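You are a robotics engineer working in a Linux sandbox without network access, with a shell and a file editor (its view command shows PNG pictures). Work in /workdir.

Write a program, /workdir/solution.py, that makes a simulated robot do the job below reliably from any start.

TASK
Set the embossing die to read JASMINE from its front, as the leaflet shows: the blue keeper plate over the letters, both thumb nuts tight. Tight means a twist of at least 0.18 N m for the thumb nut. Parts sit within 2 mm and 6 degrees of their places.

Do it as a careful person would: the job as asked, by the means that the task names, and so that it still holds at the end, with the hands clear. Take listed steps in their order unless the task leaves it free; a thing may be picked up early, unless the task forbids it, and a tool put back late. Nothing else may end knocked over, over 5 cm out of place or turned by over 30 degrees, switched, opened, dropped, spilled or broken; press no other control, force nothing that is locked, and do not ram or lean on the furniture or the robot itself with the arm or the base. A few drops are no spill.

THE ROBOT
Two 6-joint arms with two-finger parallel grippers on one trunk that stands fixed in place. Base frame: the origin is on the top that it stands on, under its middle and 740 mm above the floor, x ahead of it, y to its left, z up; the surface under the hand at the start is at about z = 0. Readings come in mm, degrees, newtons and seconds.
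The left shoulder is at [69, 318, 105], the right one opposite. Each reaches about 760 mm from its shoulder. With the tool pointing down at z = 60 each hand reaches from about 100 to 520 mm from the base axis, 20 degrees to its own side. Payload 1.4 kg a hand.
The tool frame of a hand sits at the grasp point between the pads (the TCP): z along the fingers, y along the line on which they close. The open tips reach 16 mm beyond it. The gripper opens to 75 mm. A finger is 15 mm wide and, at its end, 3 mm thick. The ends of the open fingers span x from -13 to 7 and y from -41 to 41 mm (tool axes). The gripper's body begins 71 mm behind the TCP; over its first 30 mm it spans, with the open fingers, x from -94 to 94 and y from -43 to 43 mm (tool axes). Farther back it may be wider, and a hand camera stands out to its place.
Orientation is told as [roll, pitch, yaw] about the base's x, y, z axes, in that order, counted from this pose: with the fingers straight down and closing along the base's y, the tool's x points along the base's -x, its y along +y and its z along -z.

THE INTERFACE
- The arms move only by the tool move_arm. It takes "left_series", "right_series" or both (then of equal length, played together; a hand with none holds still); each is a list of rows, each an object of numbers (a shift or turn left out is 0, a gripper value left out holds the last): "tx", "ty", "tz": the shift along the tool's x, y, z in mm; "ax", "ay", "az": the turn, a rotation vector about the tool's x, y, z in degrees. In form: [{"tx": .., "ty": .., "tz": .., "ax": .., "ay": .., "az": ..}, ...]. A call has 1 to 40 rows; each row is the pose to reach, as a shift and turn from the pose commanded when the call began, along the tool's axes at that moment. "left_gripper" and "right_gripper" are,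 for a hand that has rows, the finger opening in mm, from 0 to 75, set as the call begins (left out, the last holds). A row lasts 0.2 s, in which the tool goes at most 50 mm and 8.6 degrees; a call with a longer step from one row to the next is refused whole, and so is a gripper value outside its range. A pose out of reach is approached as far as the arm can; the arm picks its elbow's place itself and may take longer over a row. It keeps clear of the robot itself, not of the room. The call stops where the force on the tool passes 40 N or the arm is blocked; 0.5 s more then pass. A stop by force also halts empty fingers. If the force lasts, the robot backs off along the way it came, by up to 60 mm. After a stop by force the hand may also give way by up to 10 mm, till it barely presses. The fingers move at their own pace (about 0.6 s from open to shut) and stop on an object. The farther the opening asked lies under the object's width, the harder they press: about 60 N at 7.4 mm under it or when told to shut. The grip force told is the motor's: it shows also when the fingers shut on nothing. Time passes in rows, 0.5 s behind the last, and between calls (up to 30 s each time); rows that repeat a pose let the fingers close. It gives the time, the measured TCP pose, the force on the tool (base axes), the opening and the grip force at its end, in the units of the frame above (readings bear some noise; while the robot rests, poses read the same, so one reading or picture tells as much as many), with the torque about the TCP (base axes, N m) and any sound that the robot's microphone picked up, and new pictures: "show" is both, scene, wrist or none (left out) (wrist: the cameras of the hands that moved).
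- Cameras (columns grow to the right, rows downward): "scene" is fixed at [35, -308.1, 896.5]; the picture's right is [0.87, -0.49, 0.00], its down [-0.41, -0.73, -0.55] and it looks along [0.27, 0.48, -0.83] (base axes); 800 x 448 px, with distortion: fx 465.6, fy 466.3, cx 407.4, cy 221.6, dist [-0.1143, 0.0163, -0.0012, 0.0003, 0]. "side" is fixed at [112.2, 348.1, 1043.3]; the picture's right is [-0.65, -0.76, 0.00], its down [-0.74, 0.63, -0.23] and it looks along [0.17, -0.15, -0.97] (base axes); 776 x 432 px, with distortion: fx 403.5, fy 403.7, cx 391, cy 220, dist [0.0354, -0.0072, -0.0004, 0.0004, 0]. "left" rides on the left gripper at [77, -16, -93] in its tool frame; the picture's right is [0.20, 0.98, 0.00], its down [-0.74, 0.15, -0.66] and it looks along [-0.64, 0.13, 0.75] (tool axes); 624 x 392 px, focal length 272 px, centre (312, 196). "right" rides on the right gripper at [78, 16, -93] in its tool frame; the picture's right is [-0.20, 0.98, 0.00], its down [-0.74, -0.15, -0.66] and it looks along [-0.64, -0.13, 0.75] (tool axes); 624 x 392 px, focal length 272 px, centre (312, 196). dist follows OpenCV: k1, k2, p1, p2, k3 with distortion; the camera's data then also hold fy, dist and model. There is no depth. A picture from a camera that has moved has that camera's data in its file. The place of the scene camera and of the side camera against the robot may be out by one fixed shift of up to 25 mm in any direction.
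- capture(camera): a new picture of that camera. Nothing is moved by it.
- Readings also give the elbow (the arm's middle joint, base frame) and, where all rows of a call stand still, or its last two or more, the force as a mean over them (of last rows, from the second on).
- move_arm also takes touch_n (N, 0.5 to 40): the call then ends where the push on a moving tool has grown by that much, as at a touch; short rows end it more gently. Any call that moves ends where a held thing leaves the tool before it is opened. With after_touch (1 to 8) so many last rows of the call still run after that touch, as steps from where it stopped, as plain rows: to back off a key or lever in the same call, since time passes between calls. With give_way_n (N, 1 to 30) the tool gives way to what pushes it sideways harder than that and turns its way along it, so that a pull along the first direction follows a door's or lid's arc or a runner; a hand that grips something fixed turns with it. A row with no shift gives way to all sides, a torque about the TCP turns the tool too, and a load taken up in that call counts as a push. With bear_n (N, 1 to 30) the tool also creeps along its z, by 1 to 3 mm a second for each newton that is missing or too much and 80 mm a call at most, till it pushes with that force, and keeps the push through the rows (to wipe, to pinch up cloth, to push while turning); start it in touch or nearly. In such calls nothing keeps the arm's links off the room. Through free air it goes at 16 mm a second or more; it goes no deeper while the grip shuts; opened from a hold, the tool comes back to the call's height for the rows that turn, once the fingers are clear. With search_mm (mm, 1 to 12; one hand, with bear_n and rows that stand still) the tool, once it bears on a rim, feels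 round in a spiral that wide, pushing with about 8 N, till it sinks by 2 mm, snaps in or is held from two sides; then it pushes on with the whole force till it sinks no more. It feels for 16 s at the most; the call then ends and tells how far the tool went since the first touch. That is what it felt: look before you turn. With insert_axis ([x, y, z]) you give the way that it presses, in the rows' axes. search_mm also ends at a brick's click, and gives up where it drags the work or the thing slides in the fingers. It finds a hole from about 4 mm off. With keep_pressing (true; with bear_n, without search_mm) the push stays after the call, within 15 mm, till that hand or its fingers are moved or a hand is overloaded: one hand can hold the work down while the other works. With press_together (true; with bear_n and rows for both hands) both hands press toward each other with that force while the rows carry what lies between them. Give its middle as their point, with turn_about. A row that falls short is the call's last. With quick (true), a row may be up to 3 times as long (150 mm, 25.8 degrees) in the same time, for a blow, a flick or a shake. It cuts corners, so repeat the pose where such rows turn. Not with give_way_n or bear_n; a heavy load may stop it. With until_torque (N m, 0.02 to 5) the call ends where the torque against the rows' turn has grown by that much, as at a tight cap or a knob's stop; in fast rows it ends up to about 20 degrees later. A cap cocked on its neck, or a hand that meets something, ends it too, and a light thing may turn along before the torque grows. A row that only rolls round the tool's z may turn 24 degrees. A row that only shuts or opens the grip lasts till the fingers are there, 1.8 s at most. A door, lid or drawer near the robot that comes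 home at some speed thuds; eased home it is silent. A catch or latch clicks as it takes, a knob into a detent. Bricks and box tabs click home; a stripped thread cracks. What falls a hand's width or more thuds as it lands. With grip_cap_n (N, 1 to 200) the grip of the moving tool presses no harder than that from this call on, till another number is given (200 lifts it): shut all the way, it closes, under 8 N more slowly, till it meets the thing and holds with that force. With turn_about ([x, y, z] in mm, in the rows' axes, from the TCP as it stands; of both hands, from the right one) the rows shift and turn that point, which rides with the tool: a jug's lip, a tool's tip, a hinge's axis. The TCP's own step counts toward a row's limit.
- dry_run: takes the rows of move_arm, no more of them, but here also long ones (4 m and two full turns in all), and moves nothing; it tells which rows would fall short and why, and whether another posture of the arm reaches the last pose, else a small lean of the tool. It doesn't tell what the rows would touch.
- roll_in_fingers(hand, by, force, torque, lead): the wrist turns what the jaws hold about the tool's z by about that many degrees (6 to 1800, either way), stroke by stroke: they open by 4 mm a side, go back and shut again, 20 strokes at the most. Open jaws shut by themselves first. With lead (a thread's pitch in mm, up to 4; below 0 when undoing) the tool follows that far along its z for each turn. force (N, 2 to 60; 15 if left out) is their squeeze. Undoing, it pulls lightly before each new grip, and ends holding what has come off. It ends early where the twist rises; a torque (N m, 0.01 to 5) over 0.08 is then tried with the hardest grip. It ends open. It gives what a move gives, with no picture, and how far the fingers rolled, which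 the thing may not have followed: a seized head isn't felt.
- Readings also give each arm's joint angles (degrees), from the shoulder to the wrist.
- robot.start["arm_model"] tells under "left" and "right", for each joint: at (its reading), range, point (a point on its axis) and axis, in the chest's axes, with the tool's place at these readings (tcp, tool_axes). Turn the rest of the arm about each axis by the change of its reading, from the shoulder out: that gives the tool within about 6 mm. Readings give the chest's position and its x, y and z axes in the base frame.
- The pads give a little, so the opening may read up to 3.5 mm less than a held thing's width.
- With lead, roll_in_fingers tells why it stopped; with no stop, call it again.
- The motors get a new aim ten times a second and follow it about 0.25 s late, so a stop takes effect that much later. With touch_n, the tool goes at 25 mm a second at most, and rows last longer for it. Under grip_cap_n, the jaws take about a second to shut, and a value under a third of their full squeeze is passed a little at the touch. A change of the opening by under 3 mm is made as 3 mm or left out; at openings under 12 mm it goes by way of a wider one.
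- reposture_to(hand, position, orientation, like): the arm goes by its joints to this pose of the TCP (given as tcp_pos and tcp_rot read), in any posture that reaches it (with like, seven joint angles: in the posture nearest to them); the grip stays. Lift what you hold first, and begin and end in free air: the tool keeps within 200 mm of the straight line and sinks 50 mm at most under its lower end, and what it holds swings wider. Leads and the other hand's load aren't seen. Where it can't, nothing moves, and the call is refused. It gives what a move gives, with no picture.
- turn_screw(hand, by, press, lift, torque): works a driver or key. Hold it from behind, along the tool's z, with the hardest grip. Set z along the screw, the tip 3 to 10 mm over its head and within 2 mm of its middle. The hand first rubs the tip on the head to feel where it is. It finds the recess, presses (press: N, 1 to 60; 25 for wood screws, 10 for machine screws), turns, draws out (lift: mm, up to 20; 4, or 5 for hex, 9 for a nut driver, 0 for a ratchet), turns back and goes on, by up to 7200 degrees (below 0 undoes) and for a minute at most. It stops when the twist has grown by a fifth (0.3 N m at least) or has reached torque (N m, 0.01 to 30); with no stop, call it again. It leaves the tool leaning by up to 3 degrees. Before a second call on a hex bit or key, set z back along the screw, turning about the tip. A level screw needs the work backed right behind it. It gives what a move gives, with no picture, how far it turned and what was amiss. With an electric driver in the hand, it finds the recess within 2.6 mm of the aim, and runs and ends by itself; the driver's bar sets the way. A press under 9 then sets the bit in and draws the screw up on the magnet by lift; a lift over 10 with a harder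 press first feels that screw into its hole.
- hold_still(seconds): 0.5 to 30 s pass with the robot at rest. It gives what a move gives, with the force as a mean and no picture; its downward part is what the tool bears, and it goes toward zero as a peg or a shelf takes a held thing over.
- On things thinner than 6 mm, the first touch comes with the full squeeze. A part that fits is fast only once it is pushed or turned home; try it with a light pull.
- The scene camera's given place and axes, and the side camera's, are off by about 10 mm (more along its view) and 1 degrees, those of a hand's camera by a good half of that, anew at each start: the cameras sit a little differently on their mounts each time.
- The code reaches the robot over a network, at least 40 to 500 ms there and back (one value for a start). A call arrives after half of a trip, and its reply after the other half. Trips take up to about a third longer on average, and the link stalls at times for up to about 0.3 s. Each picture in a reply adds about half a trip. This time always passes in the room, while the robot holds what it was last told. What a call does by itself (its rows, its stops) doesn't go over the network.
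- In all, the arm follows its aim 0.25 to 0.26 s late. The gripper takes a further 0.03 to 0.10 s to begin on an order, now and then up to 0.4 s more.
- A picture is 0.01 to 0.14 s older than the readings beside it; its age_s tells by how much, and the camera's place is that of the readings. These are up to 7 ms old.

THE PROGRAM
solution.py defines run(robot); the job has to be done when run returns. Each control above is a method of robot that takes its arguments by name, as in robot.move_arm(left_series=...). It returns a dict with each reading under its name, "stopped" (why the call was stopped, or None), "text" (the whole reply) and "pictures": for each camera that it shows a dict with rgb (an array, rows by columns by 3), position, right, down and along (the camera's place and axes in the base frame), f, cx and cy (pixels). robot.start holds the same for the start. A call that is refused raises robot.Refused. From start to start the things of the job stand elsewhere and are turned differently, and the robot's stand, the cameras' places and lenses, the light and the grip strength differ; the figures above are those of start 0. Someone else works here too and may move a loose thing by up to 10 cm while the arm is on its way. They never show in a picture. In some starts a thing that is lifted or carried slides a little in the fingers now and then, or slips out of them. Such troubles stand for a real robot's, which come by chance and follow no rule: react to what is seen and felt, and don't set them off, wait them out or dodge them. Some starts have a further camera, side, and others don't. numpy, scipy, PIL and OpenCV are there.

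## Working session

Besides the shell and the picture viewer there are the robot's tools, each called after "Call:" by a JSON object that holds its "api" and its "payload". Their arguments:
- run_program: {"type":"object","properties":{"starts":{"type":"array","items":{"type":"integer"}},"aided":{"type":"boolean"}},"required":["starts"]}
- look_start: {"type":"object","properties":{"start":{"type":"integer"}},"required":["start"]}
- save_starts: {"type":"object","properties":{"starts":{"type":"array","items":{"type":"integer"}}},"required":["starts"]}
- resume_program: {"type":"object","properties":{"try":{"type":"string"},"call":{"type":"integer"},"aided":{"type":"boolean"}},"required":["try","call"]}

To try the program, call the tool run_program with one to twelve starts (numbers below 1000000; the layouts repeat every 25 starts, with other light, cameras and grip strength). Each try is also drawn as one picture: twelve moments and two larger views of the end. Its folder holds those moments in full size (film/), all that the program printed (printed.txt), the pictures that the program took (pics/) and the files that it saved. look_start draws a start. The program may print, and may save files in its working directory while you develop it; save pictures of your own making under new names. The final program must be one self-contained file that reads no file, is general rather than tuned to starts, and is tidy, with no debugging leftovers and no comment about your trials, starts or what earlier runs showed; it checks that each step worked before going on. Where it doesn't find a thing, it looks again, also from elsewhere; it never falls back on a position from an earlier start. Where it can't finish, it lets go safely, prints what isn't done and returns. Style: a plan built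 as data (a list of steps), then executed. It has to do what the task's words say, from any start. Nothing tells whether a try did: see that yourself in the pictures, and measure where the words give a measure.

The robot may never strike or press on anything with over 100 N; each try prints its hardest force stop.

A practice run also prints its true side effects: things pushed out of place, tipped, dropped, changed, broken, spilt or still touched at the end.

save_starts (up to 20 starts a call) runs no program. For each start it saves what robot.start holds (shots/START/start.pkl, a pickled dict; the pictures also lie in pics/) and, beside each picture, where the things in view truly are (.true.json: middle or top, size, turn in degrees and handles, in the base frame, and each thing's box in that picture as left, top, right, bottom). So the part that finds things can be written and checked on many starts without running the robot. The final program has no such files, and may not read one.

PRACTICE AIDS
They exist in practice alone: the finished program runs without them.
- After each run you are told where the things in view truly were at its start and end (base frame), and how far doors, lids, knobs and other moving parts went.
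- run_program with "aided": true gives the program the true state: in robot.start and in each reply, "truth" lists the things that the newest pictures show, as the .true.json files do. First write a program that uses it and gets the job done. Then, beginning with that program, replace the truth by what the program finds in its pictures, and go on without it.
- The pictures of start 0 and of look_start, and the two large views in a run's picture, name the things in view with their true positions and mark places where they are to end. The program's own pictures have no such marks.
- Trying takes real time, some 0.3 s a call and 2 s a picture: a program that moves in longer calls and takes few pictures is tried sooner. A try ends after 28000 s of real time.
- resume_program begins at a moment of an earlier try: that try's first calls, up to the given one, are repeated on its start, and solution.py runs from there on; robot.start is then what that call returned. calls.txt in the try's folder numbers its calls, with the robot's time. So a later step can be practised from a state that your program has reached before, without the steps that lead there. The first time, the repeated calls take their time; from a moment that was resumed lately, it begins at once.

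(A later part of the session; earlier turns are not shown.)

```bash
cd /workdir; cat src/80_job.py
```

```text
# ---------------------------------------------------------------- choosing a hand and a grasp

DETOUR = 7.0  # a single grasp that costs more is given up for two


class Move:
    """A hand, its grasp in the part's frame, and the pose that the part is taken to: a seat on the die or a spot."""

    def __init__(self, cost, hand, grasp, goal, final):
        self.cost, self.hand, self.grasp, self.goal, self.final = cost, hand, grasp, goal, final


def wide_opening(thing, grasp):
    if thing.toppled:
        return 11 + np.ptp(corners_of(SOLIDS[thing.kind]), axis=0) @ grasp[:3, 1] ** 2
    return RIM_OPENING if by_rim(grasp) else min(75.0, WIDTHS[thing.kind] + 19 + 8 * (thing.kind == "plate"))


def taking_costs(hand, thing, tools, own):
    """A nut that seems just beyond reach is worth a closer look."""
    opening, tools = wide_opening(thing, tools[0]), thing.pose @ tools
    short = by_rim(tools) & (hand.leeway(hand.aim(tools)) <= 2) & (thing.kind == "nut")
    tools = np.where(short[:, None, None], above(tools, 0), tools)
    return own + 10 * short + hand.doubt / 2 + awkwardness(hand, tools, opening, [thing])


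def putting_costs(bench, hand, thing, seats, tools):
    """A hand that tilts much has its camera low, where it judges distance badly."""
    return (awkwardness(hand, bench.die.pose @ seats[:, None] @ tools, WIDTHS[thing.kind], [thing], 50)
            + hand.doubt / 2 + np.minimum(np.maximum(tilt_of(tools) - 26, 0) / 7, 2.5) ** 2 * (thing.kind != "nut"))


def direct_move(bench, thing, seats):
    """The best move that takes a part to one of its seats in one grasp."""
    tools, own = grasps(thing.kind)
    moves = []
    for hand in bench.hands:
        costs = taking_costs(hand, thing, tools, own) + putting_costs(bench, hand, thing, seats, tools)
        seat, k = np.unravel_index(np.argmin(costs), costs.shape)
        cost = np.inf if thing.fallen else costs[seat, k] + 0.2 * hand.parked
        moves.append(Move(cost, hand, tools[k], seats[seat], True))
    return min(moves, key=lambda move: move.cost)


def first_grasps(bench, thing):
    """The ways [(cost, hand, grasp, attitude)] to take a part and hold it over a spot so that it can be let go."""
    if thing.toppled:
        sets = list(toppled_grasps(thing, floor_at(bench.things, thing.middle)))
    else:
        sets = [grasps(thing.kind), fetching_grasps(thing.kind)]
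    holder = [[(0, hand, inverse(hand.hold))] for hand in bench.hands if hand.load is thing]
    ways = []
    for options in holder or [cheapest(zip(taking_costs(hand, thing, *kinds), itertools.repeat(hand), kinds[0]))
                              for hand in bench.hands for kinds in sets]:
        for cost, hand, grasp in options:
            finger_under = pose(12.5 * UP * (thing.kind == "plate") * by_rim(grasp))
            ways += [(cost + more, hand, grasp, attitude) for attitude, more in
                     (righting_attitudes(thing.kind, grasp) if thing.toppled else [(finger_under, 0)])]
    return cheapest(ways, 40)


def cheapest(options, count=10):
    return sorted((option for option in options if np.isfinite(option[0])), key=lambda option: option[0])[:count]


def head_away(hand, poses):
    """A part on its side is easiest to stand up when its head points at the arm."""
    outward = poses[:, :2, 3] - hand.base[:2]
    return 3 * (poses[:, :2, 2] * outward).sum(1) / np.linalg.norm(outward, axis=1)


def stopover_move(bench, thing, seats, roughly=False, avoided=()):
    """The best move to a spot on the bench from where a second grasp takes the part to its seat.
    Roughly, only its cost is wanted."""
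    tools, own = grasps(thing.kind)
    firsts = first_grasps(bench, thing)
    seconds = [(*option, pose()) for hand in bench.hands for option in cheapest(
        zip(own + putting_costs(bench, hand, thing, seats, tools).min(0), itertools.repeat(hand), tools))]
    if not firsts or not seconds:
        raise Trouble(f"the {thing} is out of reach" if seconds else f"the place of the {thing} is out of reach")
    if roughly:
        return Move(sum(min(option[0] for option in options) for options in (firsts, seconds)) + 3, None, None, None, False)

    def costs(options, spots, checked):
        return np.array([cost + head_away(hand, spots @ attitude) + awkwardness(
            hand, spots @ attitude @ grasp, wide_opening(thing, grasp) if checked else None, [thing], 45, 12)
                         for cost, hand, grasp, attitude in options])

    spots, room = bench.free_spots(thing)
    detours = np.linalg.norm(spots[:, :3, 3] - thing.pose[:3, 3], axis=1) / 400 + np.maximum(55 - room, 0) / 50
    for other in avoided:
        detours[np.linalg.norm(spots[:, :3, 3] - other.pose[:3, 3], axis=1) < 330] = np.inf
    hopes = costs(firsts, spots, False).min(0) + costs(seconds, spots, False).min(0) + detours
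    order = np.argsort(hopes)[:np.isfinite(hopes).sum()]
    for start in range(0, len(order), 150):
        some = order[start:start + 150]
        first = costs(firsts, spots[some], True)
        total = first.min(0) + costs(seconds, spots[some], True).min(0) + detours[some]
        if np.isfinite(total.min()):
            _, hand, grasp, attitude = firsts[np.argmin(first[:, np.argmin(total)])]
            return Move(total.min(), hand, grasp, spots[some[np.argmin(total)]] @ attitude, False)
    raise Trouble(f"there is no room to set the {thing} down")


def choose_move(bench, thing, seats, roughly=False):
    moves = [direct_move(bench, thing, seats)]
    if moves[0].cost > DETOUR:
        with contextlib.suppress(*[Trouble] * bool(np.isfinite(moves[0].cost))):
            moves.append(stopover_move(bench, thing, seats, roughly))
    return min(moves, key=lambda move: move.cost)


def pocket_seat(k):
    return flat(POCKETS[k], 0, -POCKET_DEPTH)


def seats_of(bench, thing):
    """The poses, in the die's frame, that a part may end in."""
    if thing.kind == "block":
        return pocket_seat(WORD.index(thing.letter))[None]
    if thing.kind == "plate":
        return flat(0, 0, 0, np.array([0, 180]))
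    taken = [nut.seat[0, 3] for nut in bench.all("nut") if nut.seat is not None]
    return flat(next(x for x in STUDS if x not in taken), 0, PLATE_TOP, np.arange(0, 360, 15))


def letter_order(bench):
    """The word's blocks, beginning at the end that leaves the fingers more room in the tray and on the die."""
    def cost(blocks):
        total, poses = 0, [block.pose for block in blocks]
        for block in blocks:
            try:
                total += choose_move(bench, block, seats_of(bench, block), roughly=True).cost
            except Trouble:
                total += 100
            block.pose = bench.die.pose @ seats_of(bench, block)[0]
        for block, where in zip(blocks, poses):
            block.pose = where
        return total
    blocks = [bench.block(letter) for letter in WORD]
    return min((blocks, blocks[::-1]), key=cost)


# ---------------------------------------------------------------- handling the parts

# Heights above its seat at which a part first meets the die, and at which it is home or safely on its way.
ENTRY = {"block": 10.0, "plate": 26.5, "nut": 18.5}
HOME = {"block": 0.0, "plate": 0.0, "nut": 9.0}
RUB = 1.5
# Where to try, back along the camera's line of sight and across it, in steps that suit each part's play.
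TRIES = [(0, 0), (-1, 0), (1, 0), (0, 1), (0, -1), (-2, 0), (2, 0), (-1, -1), (1, 1), (-1, 1), (1, -1), (-3, 0), (3, 0)]
STEPS = {"block": (1.5, 1.2), "plate": (-1.5, 1.2), "nut": (2.2, 1.6)}


def lowest(hand, tool):
    """The height of the held part's lowest point at a pose of the tool."""
    balls = hand.load.balls()
    return (apply(tool @ hand.hold, balls[:, :3])[:, 2] - balls[:, 3]).min() + 3


def well_held(hand):
    if hand.load.toppled:
        return 10 < hand.width < 33
    kind, grasp = hand.load.kind, inverse(hand.hold)
    if by_rim(grasp):
        return 6 < hand.width < 14.5
    return abs(hand.width + 0.5 - (16.0 if kind == "block" and abs(grasp[0, 1]) > 0.7 else WIDTHS[kind])) < 3


def check_grip(hand):
    if not well_held(hand):
        raise Trouble(f"the {hand.load} is not held as it should be")


def see_held(hand):
    """Check on the part in the fingers, and note it if it has slid; gives the view."""
    view = hand.look()
    check_grip(hand)
    shape, turn = hand.load.shape(held=True), np.kron(np.eye(2), hand.tool[:3, :3])

    def refit(guess, spread, reaches):
        prior = turn @ np.diag(np.array(spread) ** -2.0) @ turn.T
        return fit([view], shape, hand.tool @ guess, prior, reaches, noise=1.5)

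    found = refit(hand.hold, (0.6, 0.3, 0.6, 0.3, 1, 0.3), (4, 3, 2))
    if hand.load.kind == "plate":
        found = max((refit(hand.hold @ pose((x, 0, 0)), (2, 0.3, 0.6, 0.3, 1, 0.3), (4, 3, 2))
                     for x in (0, -5, 5, -10, 10)), key=Fit.merit)
    middle = pose(TIP - (0, 0, 5))
    slid = max((refit(middle @ nudge(np.array([x, 0, z, 0, pitch, 0])) @ inverse(middle) @ hand.hold,
                      (2, 0.3, 2, 0.3, 6, 0.3), (8, 6, 5, 3.5, 2.5, 2))
                for x, z, pitch in ((0, 0, 0), (-4, 0, 0), (4, 0, 0), (0, 4, 0), (0, 0, -10), (0, 0, 10))), key=Fit.merit)
    if slid.share > max(found.share + 0.2, 0.5) and slid.count > 1.5 * found.count:
        found = slid
    if found.share > 0.35:
        hand.hold = inverse(hand.tool) @ found.pose
    hand.load.pose = hand.tool @ hand.hold
    return view


def let_go(hand, where, opening):
    hand.load.pose, hand.load = where, None
    hand.grip(opening)


def withdraw(hand, tool):
    """Take the open fingers away from a part that stands on its own."""
    if by_rim(tool):
        hand.glide(shifted(tool, 2 * UP), 5)
        hand.glide(above(tool, 2), 3)
    hand.glide(hand.eased(above(tool, 40)), 8)


def sight(bench, thing, move):
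    """Bring the open hand above a part; gives the part's pose as seen from there, or None."""
    hand, tool, opening = move.hand, thing.pose @ move.grasp, wide_opening(thing, move.grasp)
    height = 35 + 2.5 * max(0, tilt_of(tool) - 28) * (not by_rim(tool))
    for more in (0, 25):
        camera = above(tool, height + more) @ hand.mount
        _, down, along = apply(inverse(camera), thing.middle)
        camera = camera @ pose(axes=rot((max(0, np.degrees(np.arctan2(-down, along)) - 22), 0, 0)))
        hand.travel(hand.eased(camera @ inverse(hand.mount), 60), opening=75 if thing.toppled else opening)
        where = bench.spot(hand, hand.look(), thing, thing.pose[:3, 3], 20, 9)
        if where is not None:
            return where
    return None


def close_in(bench, thing, move, where):
    """Bring the open fingers down beside a part, or before its rim; gives its pose as seen from there, or None."""
    hand = move.hand
    for stage in range(2):
        tool = above(where @ move.grasp, 1.5 * by_rim(where @ move.grasp))
        if stage and norm(gap(hand.tool, tool)[:3]) < 2:
            break
        if not stage and (thing.toppled or norm(gap(hand.tool, tool)[:2]) > 4):
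            hand.glide(hand.eased(shifted(tool, 33 * UP)), 6, opening=wide_opening(thing, move.grasp))
        hand.glide(tool, 6)
        hand.settle(tool, 1.0, 1.2, 2)
        where = bench.see_again(hand, thing, where) if hand.tool[2, 3] < tool[2, 3] + 8 else None
        if where is None:
            hand.rise(35)
            break
    return where


def take(bench, thing, move):
    """Pick a part up. Gives False, with the part's place corrected or put in doubt, if it has to be planned anew."""
    hand, grasp, expected, toppled = move.hand, move.grasp, thing.pose, thing.toppled
    where = sight(bench, thing, move)
    if where is not None:
        if thing.toppled != toppled or norm(gap(expected, thing.pose)) > 12 or np.isinf(awkwardness(hand, thing.pose @ grasp, None, lift=25)):
            return False
        where = close_in(bench, thing, move, where)
    if where is None:
        bench.find_again(thing)
        return False
    tool = where @ grasp
    for share in (0.4, -0.06) if by_rim(tool) else ():
        hand.glide(hand.eased(shifted(tool, (above(tool, 0) - tool)[:3, 3] * share), 9), 2, press=2)
    hand.grip(0)
    hand.load, hand.hold, hand.source = thing, between_pads(inverse(hand.tool) @ where, thing.kind), where
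    if not well_held(hand):
        let_go(hand, thing.pose, wide_opening(thing, grasp))
        withdraw(hand, tool)
        thing.margin = 1
        return False
    hand.glide(hand.eased(above(tool, 40 + max(0, where[2, 3] - lowest(hand, tool)))), 6)
    check_grip(hand)
    return True


def set_down(hand, move):
    """Put the held part on a spot of the bench."""
    thing = hand.load
    tool = move.goal @ (move.grasp if by_rim(hand.tool) else inverse(hand.hold))
    droop = max(0, -lowest(hand, tool))
    hand.travel(hand.eased(shifted(tool, (droop + 35) * UP)))
    if hand.width < 5:
        raise Trouble(f"the {thing} has slipped from the fingers")
    hand.glide(shifted(tool, min(droop, 8) * UP), 4, press=2)
    let_go(hand, move.goal if thing.toppled else levelled(move.goal, 0), RIM_OPENING if by_rim(tool) else hand.width + 12)
    thing.margin, thing.fallen = 1, thing.toppled
    withdraw(hand, tool)


def sink(hand, tool):
    """Go down toward a pose with a tremor."""
    turns = np.arange(8)[:, None]
    way = shifted(tool, np.maximum(0, 1 - (turns + 1) / 5) * (hand.tool[2, 3] - tool[2, 3]) * UP)
    hand.drive(np.vstack([hand.aim(way) + TREMOR * (-1) ** turns, hand.aim(tool)]))


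def rub(hand, tool, radius, sway):
    """Bear down lightly at a pose with a tremor, circling round it and swaying about the vertical."""
    turns = np.arange(16)[:, None]
    angles = turns * np.pi / 8
    steps = np.c_[radius * np.cos(angles), radius * np.sin(angles), np.zeros((16, 3)), sway * np.sin(2 * angles)]
    hand.drive(np.vstack([hand.aim(moved(tool, steps)) + TREMOR * (-1) ** turns, hand.aim(tool)]), press=RUB)


def work_in(hand, tool, kind):
    """Work the held part down toward a pose of the tool; gives whether it got home."""
    radii, stuck, height = [1.5, 3], False, hand.tool[2, 3] - tool[2, 3]
    while height > HOME[kind] + 1.5 and (radii or not stuck):
        if stuck:
            rub(hand, shifted(tool, height * UP), radii.pop(0), 1.0 * (kind == "plate"))
        else:
            sink(hand, shifted(tool, max(min(height, ENTRY[kind]) - 5, HOME[kind] - 2.5) * UP))
        before, height = height, hand.tool[2, 3] - tool[2, 3]
        stuck = height > min(before, ENTRY[kind]) - 2.5
        if not stuck:
            tool, radii = pose(np.r_[hand.tool[:2, 3], tool[2, 3]], tool[:3, :3]), [1, 2, 3, 2, 3]
    return height < HOME[kind] + 3


def insert(bench, move):
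    """Bring the held part onto its seat on the die, and let go of it there."""
    hand, seat = move.hand, move.goal
    thing, die = hand.load, bench.die.pose
    entry = ENTRY[thing.kind]

    def target(height, aside=(0, 0)):
        tool = die @ seat @ inverse(hand.hold)
        return shifted(tool, rot(yaw_of(tool) * UP) @ (*aside, height))

    hand.travel(hand.eased(target(entry + 22)))
    die = bench.see_die(hand, see_held(hand))
    for aside in np.multiply(TRIES, STEPS[thing.kind]):
        hand.glide(target(entry + 5, aside), 5)
        for _ in range(2):
            hand.settle(target(entry + 5, aside), 0.7, 2, 2)
            die = bench.see_die(hand, see_held(hand))
            if norm(gap(hand.tool, target(0, aside))[:2]) < 1.2:
                break
        if work_in(hand, target(0, aside), thing.kind):
            check_grip(hand)
            thing.seat, thing.fallen = seat, False
            let_go(hand, bench.die.pose @ seat, WIDTHS[thing.kind] + 9)
            return hand.rise(45)
        hand.glide(target(entry + 12), 5)
    raise Trouble(f"the {thing} does not go onto its seat")


def bring(bench, thing):
    """Fetch a part and seat it, by way of the bench top where one grasp cannot do both."""
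    for _ in range(9):
        if thing.seat is not None:
            return
        if thing.margin:
            bench.seek(thing)
        move = choose_move(bench, thing, seats_of(bench, thing))
        if take(bench, thing, move):
            if move.final:
                insert(bench, move)
                return
            set_down(move.hand, move)
    raise Trouble(f"the {thing} cannot be picked up")


def check_if_seated(bench, thing):
    """A block or a nut that has slipped right above its seat may have dropped onto it."""
    seat = seats_of(bench, thing)[0]
    place = (bench.die.pose @ seat)[:3, 3]
    if thing.kind == "plate" or norm(place[:2] - thing.pose[:2, 3]) > 14:
        return
    hand, view = bench.look_at(place + 20 * UP, (150, 190, 240))
    if hand:
        where = bench.see_die(hand, view) @ seat
        if bench.reads_as(view, where, thing.letter, [0]) if thing.letter else height_on_stud(view, where) is not None:
            thing.pose, thing.seat, thing.margin, thing.fallen = bench.die.pose @ seat, seat, 0, False


# ---------------------------------------------------------------- screwing a nut down

TIGHT, STROKE_GRIP, STROKE_OPENING = 0.3, 24.0, 42.0


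def stroke_poses(bench, nut):
    """The hand and the tool's poses, in the die's frame, for the longest clockwise stroke round a stud."""
    yaws, options = np.arange(720, 0, -5.0), []
    for hand, tilt in itertools.product(bench.hands, (0, 10, 20, 28, 34, 40, 45)):
        tools = flat(*nut.seat[:3, 3] + UP, yaws) @ nut_pinch(0, tilt)
        joints = hand.aim(bench.die.pose @ tools)
        free = hand.leeway(joints) > 7
        if free.any():
            free[free] = hand.room(joints[free], STROKE_OPENING, ignore=[nut], alone=True) > 2
        runs = [list(run) for good, run in itertools.groupby(range(len(yaws)), free.__getitem__) if good]
        options += [(5 * len(run) - tilt - 20 * hand.doubt, hand, tools[run]) for run in runs if len(run) > 5]
    if not options:
        raise Trouble("no hand can turn the nut")
    return max(options, key=lambda option: option[0])[1:]


def height_on_stud(view, seat):
    """How high a nut stands above this pose; None if there is no nut."""
    found = max((fit([view], nut_shape, shifted(seat, z * UP), (0.4, 0.4, 6, 0.2, 0.2, 0.1), (6, 5, 3.5, 2.5, 2), noise=2.0)
                 for z in (0, 3, 6, 9, 12)), key=Fit.merit)
    return (inverse(seat) @ found.pose)[2, 3] if found.share > 0.4 else None


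def nut_height(bench, hand, nut):
    """The die's pose, and how high the nut stands above its seat."""
    view = hand.look()
    die = bench.see_die(hand, view)
    return die, height_on_stud(view, die @ nut.seat)


def tighten(hand, die, tools):
    """Turn slowly with the hardest grip; gives whether the nut has resisted as a tight one does."""
    hand.follow(np.array([hand.joints, hand.aim(die @ tools[0])]))
    hand.grip(0)
    postures = hand.aim(die @ tools[:9])
    stopped = hand.drive(np.vstack([between(a, b, 2.5)[1:] for a, b in zip(postures, postures[1:])]),
                         may_stop=True, until_torque=TIGHT)
    hand.grip(STROKE_OPENING)
    return bool(stopped) and "torque" in stopped


def turn_nut(hand, die, tools, degrees):
    """Turn stroke by stroke with a light grip; gives whether the nut has resisted, and at which pose the hand is."""
    postures = hand.aim(die @ tools)

    def nearest():
        return np.argmin(np.abs(postures - hand.joints).sum(1))

    for _ in range(degrees // (5 * len(tools)) + 1):
        hand.follow(np.vstack([hand.joints, postures[nearest()::-1]]))
        hand.settle(die @ tools[0], 1.5, 1.5, 1)
        hand.grip(STROKE_GRIP)
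        stopped = hand.follow(postures, may_stop=True, until_torque=0.15)
        hand.grip(STROKE_OPENING)
        if stopped:
            break
    return bool(stopped), nearest()


def screw_down(bench, nut):
    hand, tools = stroke_poses(bench, nut)
    for at in (len(tools) // 2, 0, len(tools) - 1):
        hand.travel(hand.eased(shifted(bench.die.pose @ tools[at], 30 * UP)), opening=STROKE_OPENING)
        die, height = nut_height(bench, hand, nut)
        if height is not None:
            break
    else:
        nut.seat, nut.margin = None, 1
        raise Trouble("the nut is not on its stud")
    resisted = False
    for _ in range(9):
        hand.glide(die @ tools[at], 6)
        if resisted if height is None else height < (2 if resisted else 0.6):
            at = max(0, min(at, len(tools) - 9))
            if tighten(hand, die, tools[at:]) and tighten(hand, die, tools[at:]):
                return hand.rise(40)
        resisted, at = turn_nut(hand, die, tools, 700)
        hand.rise(30)
        die, height = nut_height(bench, hand, nut)
    raise Trouble("the nut does not come down tight")
```

```bash
cd /workdir; cat src/70_bench.py
```

```text
# ---------------------------------------------------------------- finding out what lies where

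WORD, SYMMETRIC = "JASMINE", "SINO"
REACHED = (np.array([330.0, 100.0]), (560, 620))  # the middle and the half size of the part of the bench that is searched
ALL_YAWS = {"die": np.arange(0, 180, 4), "tray": np.arange(0, 180, 4), "plate": np.arange(0, 180, 4), "nut": [0],
            "block": [0, 45, 90, 135]}


def levelled(where, level):
    return flat(*where[:2, 3], level, yaw_of(where))


def best_fit(view, shape, guesses, spread, reaches, hidden, noise):
    """The best fit from several level guesses, leaving out those that end up leaning."""
    fits = [fit([view], shape, guess, spread, reaches, hidden, noise) for guess in guesses]
    return max(fits, key=lambda found: (lean_of(found.pose) < 2 + 2.5 * spread[3], found.merit()))


def filled_die_shape(parts):
    """The shape of the die with these blocks, and perhaps the plate, on their seats."""
    blocks = [part for part in parts if part.kind == "block"]

    def shape(eye, view):
        samples = die_shape(eye, view)
        if len(parts) > len(blocks):
            samples = np.vstack([samples[~behind_boxes(samples[:, :3], eye, PLATE_BOXES, 0.7)], plate_shape(eye, view)])
        for block in blocks:
            samples = samples[~Thing("block", block.seat).hides(samples[:, :3], eye)]
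        return np.vstack([samples] + [placed(letter_edges(block.letter, eye - block.seat[:3, 3]), shifted(block.seat, UP))
                                      for block in blocks])
    return shape


class Bench:
    """The things on the bench and the arms that look for them."""

    def __init__(self, robot):
        self.robot, self.things = robot, [Thing("stand", pose())]
        self.hands = left, right = [Hand(robot, side, self.things) for side in SIDES]
        left.other, right.other = right, left
        self.calibration = Calibration(self.hands)
        self.views = {name: self.without_arms(View(picture))
                      for name, picture in robot.start["pictures"].items() if name not in SIDES}
        self.glimpses, self.faces = [], {}

    def all(self, kind):
        return [thing for thing in self.things if thing.kind == kind]

    def block(self, letter):
        return next((block for block in self.all("block") if block.letter == letter), None)

    @property
    def die(self):
        return self.all("die")[0]

    # -------- the fixed cameras

    def without_arms(self, view):
        for hand in self.hands:
            centres, radii = hand.balls(hand.joints)
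            centres = apply(inverse(view.camera), centres[0])
            for pixel, size in zip(view.pixels(centres), view.focal[0] * (radii + 8) / np.maximum(centres[:, 2], 100)):
                cv2.circle(view.clear, (int(pixel[0]), int(pixel[1])), int(size), 0, -1)
        return view

    def refresh_views(self):
        for hand in self.hands:
            hand.park()
        for name, view in self.views.items():
            self.views[name] = self.without_arms(View(self.robot.capture(camera=name)["pictures"][name], view.camera))

    def candidates(self, kind, count=1):
        """The likeliest places [(score, pose, camera)] of a kind of thing."""
        centre, span = np.r_[REACHED[0], LEVELS[kind][0]], REACHED[1]
        step = 2.5 if kind in ("nut", "block") else 5
        found = [(score, where, name) for name, view in self.views.items()
                 for score, where in search([view], PATTERNS[kind], centre, span, step, ALL_YAWS[kind], count)]
        return sorted(found, key=lambda candidate: -candidate[0])

    def find_leaflet(self, margin):
        """The leaflet stands facing the die."""
        views = list(self.views.values())
        found = [search(views, PATTERNS["leaflet"], np.r_[REACHED[0], 0], REACHED[1], 8, yaw + np.arange(0, 30, 3))[0]
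                 for yaw in range(0, 360, 30)]
        sights = [apply(inverse(where), self.die.pose[:3, 3]) for _, where in found]
        found = [candidate for candidate, (x, y, _) in zip(found, sights) if -y > 0.6 * abs(x) + 100]
        self.things[:] = [thing for thing in self.things if thing.kind != "leaflet"]
        if found:
            self.things.append(Thing("leaflet", max(found, key=lambda candidate: candidate[0])[1], margin))

    def survey(self):
        """A first, rough place for everything."""
        del self.things[1:]
        for kind in ("die", "tray", "plate"):
            found = self.candidates(kind)
            self.things.append(Thing(kind, found[0][1], 50))
            self.glimpses += [(self.things[-1], where, name) for _, where, name in found]
        self.find_leaflet(60)

    def correct_cameras(self):
        """Set the fixed cameras right by the things that a hand's camera has found since."""
        ends = np.array([(-110, 0, 0), (110, 0, 0)])
        for name, view in self.views.items():
            pairs = [(apply(seen, ends * np.sign(seen[:3, 0] @ thing.pose[:3, 0])), apply(thing.pose, ends))
                     for thing, seen, camera in self.glimpses if camera == name and not thing.margin]
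            pairs = [pair for pair in pairs if np.linalg.norm(pair[0] - pair[1], axis=1).max() < 90]
            if pairs:
                seen, true = np.concatenate(pairs, 1)
                pixels, told = view.project(seen), view.camera

                def misses(step):
                    return np.r_[(view.pixels(apply(inverse(moved(told, step)), true)) - pixels).ravel() / 2,
                                 step / (20, 20, 20, 1, 1, 1)]
                view.camera = moved(told, least_squares(misses, np.zeros(6), loss="soft_l1").x)
        self.glimpses = []

    # -------- the hands' cameras

    def hider(self, *seen):
        """A test for points that lie behind loose things other than those to be seen."""
        things = [thing for thing in self.things if thing.kind in WIDTHS and thing not in seen and not thing.margin]
        return lambda points, eye: np.any([np.zeros(len(points), bool)]
                                          + [thing.hides(points, eye) for thing in things], 0)

    def level_of(self, kind, where):
        if kind in STANCES:
            return 4.0 * (self.all("tray")[0].distance(np.r_[where[:2, 3], 2]) <= 0)
        return min(LEVELS[kind], key=lambda z: abs(z - where[2, 3]))

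    def learn(self, hand, thing, found):
        """Take a sighting in; gives the thing's pose as this hand has to reckon with it here."""
        seen = inverse(hand.tool) @ found.pose
        level = self.level_of(thing.kind, found.pose)
        self.calibration.add(hand, found, level, thing.kind == "die")
        thing.pose, thing.margin = levelled(hand.tool @ seen, level), 0
        if thing.kind == "plate" and level:
            self.things[:] = [other for other in self.things if other.kind != "rest"]
            self.things.append(Thing("rest", levelled(thing.pose, 0)))
        if thing.kind == "die":
            thing.pose = flat(*self.calibration.die[:2], DIE_TOP, self.calibration.die[2])
            for part in self.things:
                part.pose = part.pose if part.seat is None else thing.pose @ part.seat
        return hand.tool @ seen

    def see_die(self, hand, view):
        """The die's pose as this view shows it; the expected one if the view tells nothing."""
        parts = [part for part in self.things if part.seat is not None and part.kind != "nut"]
        spread = hand.doubt * np.array([2, 2, 1.2, 0.4, 0.4, 0.4])
        starts = [((0, 0, 0), (10, 7, 5, 3.5, 2.5, 2))] + [(start, (4, 3, 2, 2)) for start in
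                                                           ((0, 0, 0), (2, 0, 0), (-2, 0, 0), (0, 2, 0), (0, -2, 0))]
        found = max((fit([view], filled_die_shape(parts), self.die.pose, spread, reaches, self.hider(*parts), 1.0, start)
                     for start, reaches in starts), key=Fit.merit)
        return self.learn(hand, self.die, found) if found.share > 0.5 and found.count > 60 else self.die.pose

    def spot(self, hand, view, thing, near, span, turn=None):
        """The thing's pose if it shows within span of a place and within turn of its yaw, else None."""
        if thing.fallen:
            return self.spot_fallen(hand, view, thing, near, span)
        kind, doubt = thing.kind, hand.doubt
        pattern = PATTERNS[thing.letter or kind]
        yaws = ALL_YAWS[kind] if kind != "block" else np.arange(0, 360, 8)
        if turn is not None and kind != "nut":
            yaws = yaw_of(thing.pose) + np.arange(-turn, turn + 1, 3)
        step = {"block": 0.7, "nut": 1.5}.get(kind, 2.5)
        others = [other.pose[:2, 3] for other in self.all(kind) if other is not thing and not other.margin]
        places = [(score, where) for level in LEVELS[kind] for score, where in search(
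            [view], pattern, np.r_[near[:2], level], span, step, yaws, 1 if span < 30 else 3, 25)
            if score > 0.25 and all(norm(other - where[:2, 3]) > 14 for other in others)]
        if kind == "tray":
            if not places or places[0][0] < 0.6:
                return None
            thing.pose, thing.margin = places[0][1], 0
            return thing.pose
        if kind == "block":
            places = [place for place in places if self.reads_as(view, place[1], thing.letter)]
        guesses = [levelled(where, self.level_of(kind, where)) for _, where in places]
        if kind != "block" or thing.letter in SYMMETRIC:
            guesses = [where @ flat(0, 0, 0, 180 * (where[:3, 0] @ thing.pose[:3, 0] < 0)) for where in guesses]
        guesses += [thing.pose] * (kind == "die" and not thing.margin)
        if not guesses:
            return None
        if doubt > 2:
            guesses = [shifted(guess, z * UP) for guess in guesses for z in (-12, 0, 12)]
        spread, noise = np.array([15, 15, 3 * doubt, doubt, doubt, 0.1 if kind == "nut" else 4]), 0.5
        if kind == "plate":
            spread, noise = 0.45 * spread, 1.5
        reaches = (6, 5, 3.5, 2.5, 2) if kind == "block" else (14, 10, 8, 7, 5, 3.5, 2.5, 2)
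        found = best_fit(view, thing.shape(), guesses, spread, reaches, self.hider(thing), noise)
        if kind in ("die", "plate"):
            guesses = [found.pose @ pose((x, 0, 0)) for x in (-40, -20, -10, 0, 10, 20, 40)]
            found = best_fit(view, thing.shape(), guesses, spread, reaches[2:], self.hider(thing), noise)
        if found.share < 0.55 or found.count < (25 if kind in ("block", "nut") else 150):
            return None
        return self.learn(hand, thing, found)

    def spot_fallen(self, hand, view, thing, near, span):
        """The same for a part that may have fallen; it no longer counts as such if it stands as it should."""
        others = [other for other in self.things if other is not thing and not other.margin]
        for found in fit_fallen(view, thing, others, near, span, self.hider(thing)):
            level, lean = (0, 2.5) if thing.kind == "plate" else (self.level_of(thing.kind, found.pose), 9)
            if lean_of(found.pose) > lean or abs(found.pose[2, 3] - level) > 5:
                thing.pose, thing.margin, thing.fallen = nearest_twin(thing, found.pose), 0, True
                return thing.pose
            was_fallen, thing.fallen = thing.fallen, False
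            where = self.spot(hand, view, thing, found.pose[:3, 3], 10)
            if where is not None:
                return where
            thing.fallen = was_fallen
        return None

    def see_again(self, hand, thing, where):
        """The pose of a thing that was just seen, now from close by; None if it is gone."""
        view, spread = hand.look(), np.array([1.2, 1.2, 1.2, 0.6, 0.6, 0.1 if thing.kind == "nut" else 1])
        starts, farthest = grid([0], (0, -2.5, 2.5) if thing.kind == "plate" else [0], 0), 6
        if thing.fallen:
            spread, farthest = np.array([3, 3, 2, 2, 2, 2]), 11
            starts = grid(*[(0, -3.5, 3.5, -7, 7)] * 2, 0) @ where[:3, :3]
        found = max((fit([view], thing.shape(), where, spread, (8, 6, 5, 3.5, 2.5, 2)[2 * thing.fallen:],
                         self.hider(thing), 1.0, start) for start in starts), key=Fit.merit)
        return found.pose if found.share > 0.33 and norm(gap(where, found.pose)[:3]) < farthest else None

    @staticmethod
    def letter_scores(view, where, turns=(0, 180)):
        """For each letter: how well it shows at a place, and its best pose there."""
        yaws = np.add.outer(yaw_of(where) + np.array(turns), (-3, 0, 3)).ravel()
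        return {letter: search([view], PATTERNS[letter], where[:3, 3], 4, 0.6, yaws)[0] for letter in STROKES}

    def reads_as(self, view, where, letter, turns=(0, 90, 180, 270)):
        """Seen aslant, the walls of a raised letter fatten it, so a fatter one may score a little higher."""
        scores = {name: score for name, (score, _) in self.letter_scores(view, where, turns).items()}
        return scores[letter] > max(0.25, max(scores.values()) - 0.08)

    def read_tray(self):
        """Find the blocks in the tray, and tell which is which."""
        tray, slots = self.all("tray")[0], []
        self.seek(tray)
        unseen = patch(108, 36, 33, step=12)
        for x in (-65, 65, 0):
            wanted = apply(tray.pose, unseen[np.abs(unseen[:, 0] - x) < (70 if x else 110)])
            hand, view = self.look_at(wanted.mean(0), (150, 190, 240), wanted) if len(wanted) > 3 else (None, None)
            if hand is None:
                continue
            points = apply(tray.pose, unseen)
            unseen = unseen[(view.looks("clear", points) < 0.5) | (np.linalg.norm(points - view.camera[:3, 3], axis=1) > 270)]
            for score, where in search([view], PATTERNS["block"], tray.pose[:3, 3] + 4 * UP, 160, 1.5,
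                                       [yaw_of(tray.pose)], 16, 24):
                if score > 0.3 and self.level_of("block", where):
                    slots.append(self.letter_scores(view, where))
        slots.sort(key=lambda slot: -max(score for score, _ in slot.values()))
        places = np.array([max(slot.values(), key=lambda found: found[0])[1][:2, 3] for slot in slots])
        slots = [slot for k, slot in enumerate(slots) if (np.linalg.norm(places[:k] - places[k], axis=1) > 18).all()]
        gone = [block.letter for block in self.all("block") if block.seat is not None or block.pose[2, 3] < 1]
        letters = [letter for letter in STROKES if letter not in gone]
        scores = np.array([[slot[letter][0] for letter in letters] for slot in slots]).reshape(-1, len(letters))
        found = {letters[j]: slots[i][letters[j]][1] for i, j in zip(*linear_sum_assignment(-scores ** 3))
                 if scores[i, j] > 0.25}
        upright = sum(where[:3, 0] for letter, where in found.items() if letter not in SYMMETRIC)
        for letter in letters:
            if letter in found or letter in WORD:
                if self.block(letter) is None:
                    self.things.append(Thing("block", shifted(tray.pose, 4 * UP), letter=letter))
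                block = self.block(letter)
                block.pose, block.margin = found.get(letter, block.pose), 0 if letter in found else 1
                if letter in SYMMETRIC and np.dot(block.pose[:3, 0], upright).sum() < 0:
                    block.pose = block.pose @ flat(0, 0, 0, 180)

    def look_at(self, point, distances, wanted=()):
        """Bring the best placed hand's camera before a point, with many of the wanted points in view;
        gives the hand and its view."""
        options = []
        for hand in self.hands:
            tools, costs = vantages(hand, point, distances)
            if len(tools) and not hand.load:
                costs = costs - (4 * hand.sees(tools, wanted) if len(wanted) else 0) + 0.3 * hand.parked + hand.doubt / 3
                options += zip(costs, itertools.repeat(hand), tools)
        for _, hand, tool in sorted(options, key=lambda option: option[0])[:30:6]:
            with contextlib.suppress(Unreachable):
                return hand, hand.look_from(tool)
        return None, None

    def leads(self, thing, places, unseen):
        """Where to look for a thing: where it was, round there, where the fixed cameras suggest, then ever farther."""
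        last = thing.pose[:3, 3].copy()
        yield last
        for turn in range(22):
            if turn == 2 * thing.fallen and thing.kind != "block":
                self.refresh_views()
                known = [other.pose[:2, 3] for other in self.all(thing.kind) if other is not thing and not other.margin]
                yield from [where[:3, 3] for _, where, _ in self.candidates(thing.kind, 3 + len(known))
                            if all(norm(place - where[:2, 3]) > 25 for place in known)][:4]
            nearest = np.argmin(np.linalg.norm(places - last, axis=1) + 1e4 * ~unseen)
            unseen[nearest] = False
            yield places[nearest]

    def seek(self, thing):
        distances = {"block": (150, 190, 240), "nut": (150, 200, 260, 320, 400)}.get(thing.kind, (250, 300, 350, 420))
        places = grid(range(-120, 820, 25), range(-480, 760, 25), 12)
        unseen = self.all("stand")[0].distance(places) > 0
        for turn, lead in enumerate(self.leads(thing, places, unseen)):
            near = unseen & (np.linalg.norm(places - lead, axis=1) < 95)
            hand, view = self.look_at(np.r_[lead[:2], 25], distances, places[near] if turn or thing.fallen else ())
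            if hand is None:
                unseen &= ~near
                continue
            if self.spot(hand, view, thing, lead, 150) is not None:
                return hand
            if thing.kind in STANCES and not thing.fallen and self.spot_fallen(hand, view, thing, lead, 150) is not None:
                return hand
            shown = np.min([view.looks("clear", places + step) for step in grid((-12, 12), (-12, 12), 0)], 0) > 0.5
            unseen &= ~shown | self.die.hides(places, view.camera[:3, 3]) | (np.abs(places - lead).max(1) > 140)
        raise Trouble(f"the {thing} is nowhere to be seen")

    def find_again(self, thing):
        """A thing is not where it was; a block may have gone along with its tray."""
        thing.margin = 1
        if thing.kind == "block" and thing.pose[2, 3] > 1 and not thing.fallen:
            self.read_tray()

    def calibrate(self, hand):
        """Look at the die from postures far apart, which tells the arm's errors."""
        been = []
        for k in range(9):
            spots = [(0, (250, 300, 350))] if len(been) < 2 else [(x, (180, 220, 260)) for x in (-40, 40)]
            tools = np.concatenate([vantages(hand, apply(self.die.pose, (x, 0, 0)), away, 0.45)[0] for x, away in spots])
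            if len(been) == 6 or not len(tools):
                break
            shares = hand.sees(tools, apply(self.die.pose, patch(135, 30, 0, step=15)))
            tools = tools[shares >= min(0.88, shares.max() - 0.1)]
            apart = np.linalg.norm((hand.aim(tools)[:, None] - np.reshape(been, (-1, 6))) * (1, 1, 1, 1, 1, 0.5), axis=2)
            order = np.argsort(-apart.min(1, initial=1e3), kind="stable")
            try:
                view = hand.look_from(tools[order[5 * (k - len(been)) % len(order)]])
            except Unreachable:
                continue
            where = self.spot(hand, view, self.die, self.die.pose[:3, 3], 28 if len(been) > 2 else 70, 9)
            if where is not None:
                been.append(hand.joints)
                self.note_faces(view, inverse(hand.tool @ hand.mount) @ where)
                hand.doubt = (3, 3, 2, 1.5, 1, 1)[len(been) - 1]

    def note_faces(self, view, die):
        """Note how red the middle of each long face of the die looks; die is its pose in the camera's axes."""
        eye = inverse(die)[:3, 3]
        for side in (-1, 1):
            if side * eye[1] - DIE_HALF[1] > 0.2 * norm(eye):
                label = np.array([(x, side * DIE_HALF[1], z) for x in range(-20, 21, 2) for z in range(-17, -6, 2)])
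                pixels = view.pixels(apply(die, label))
                if view.sample(view.clear, pixels).mean() > 0.6:
                    self.faces[side] = max(self.faces.get(side, 0), view.sample(view.map("red"), pixels).mean())

    def find_front(self):
        """The front is the long face with the red label."""
        for side in (-1, 1):
            if side not in self.faces and max(self.faces.values(), default=0) < 0.1:
                hand, view = self.look_at(apply(self.die.pose, (0, side * 90, 20)), (160, 210))
                if hand:
                    self.note_faces(view, inverse(view.camera) @ self.die.pose)
        if not self.faces:
            raise Trouble("the front of the die cannot be seen")
        return max((-1, 1), key=lambda side: self.faces.get(side, 0.1))

    def free_spots(self, thing):
        """Level poses on the bare bench top where a thing can be set down, and how much room it has there."""
        places = grid(range(-60, 720, 30), range(-400, 660, 30), 0)
        spots = flat(places[:, :1], places[:, 1:2], 0, np.arange(0, 360, 30) + 0 * places[:, :1]).reshape(-1, 4, 4)
        balls = thing.balls()
        centres = apply(spots, balls[:, :3]) + 60 * UP
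        others = [Thing(other.kind, shifted(other.pose, 60 * UP), other.margin)
                  for other in self.things if other is not thing]
        around = apply(spots, np.vstack([balls[::3, :3] * (1, 1, 0) + step for step in grid((-22, 22), (-22, 22), 0)]))
        bare = np.max([view.looks("table", around) for view in self.views.values()], 0)
        room = clearance(centres, balls[:, 3], others) * (bare.mean(1) > 0.7)
        return spots[room > 24], room[room > 24]
```

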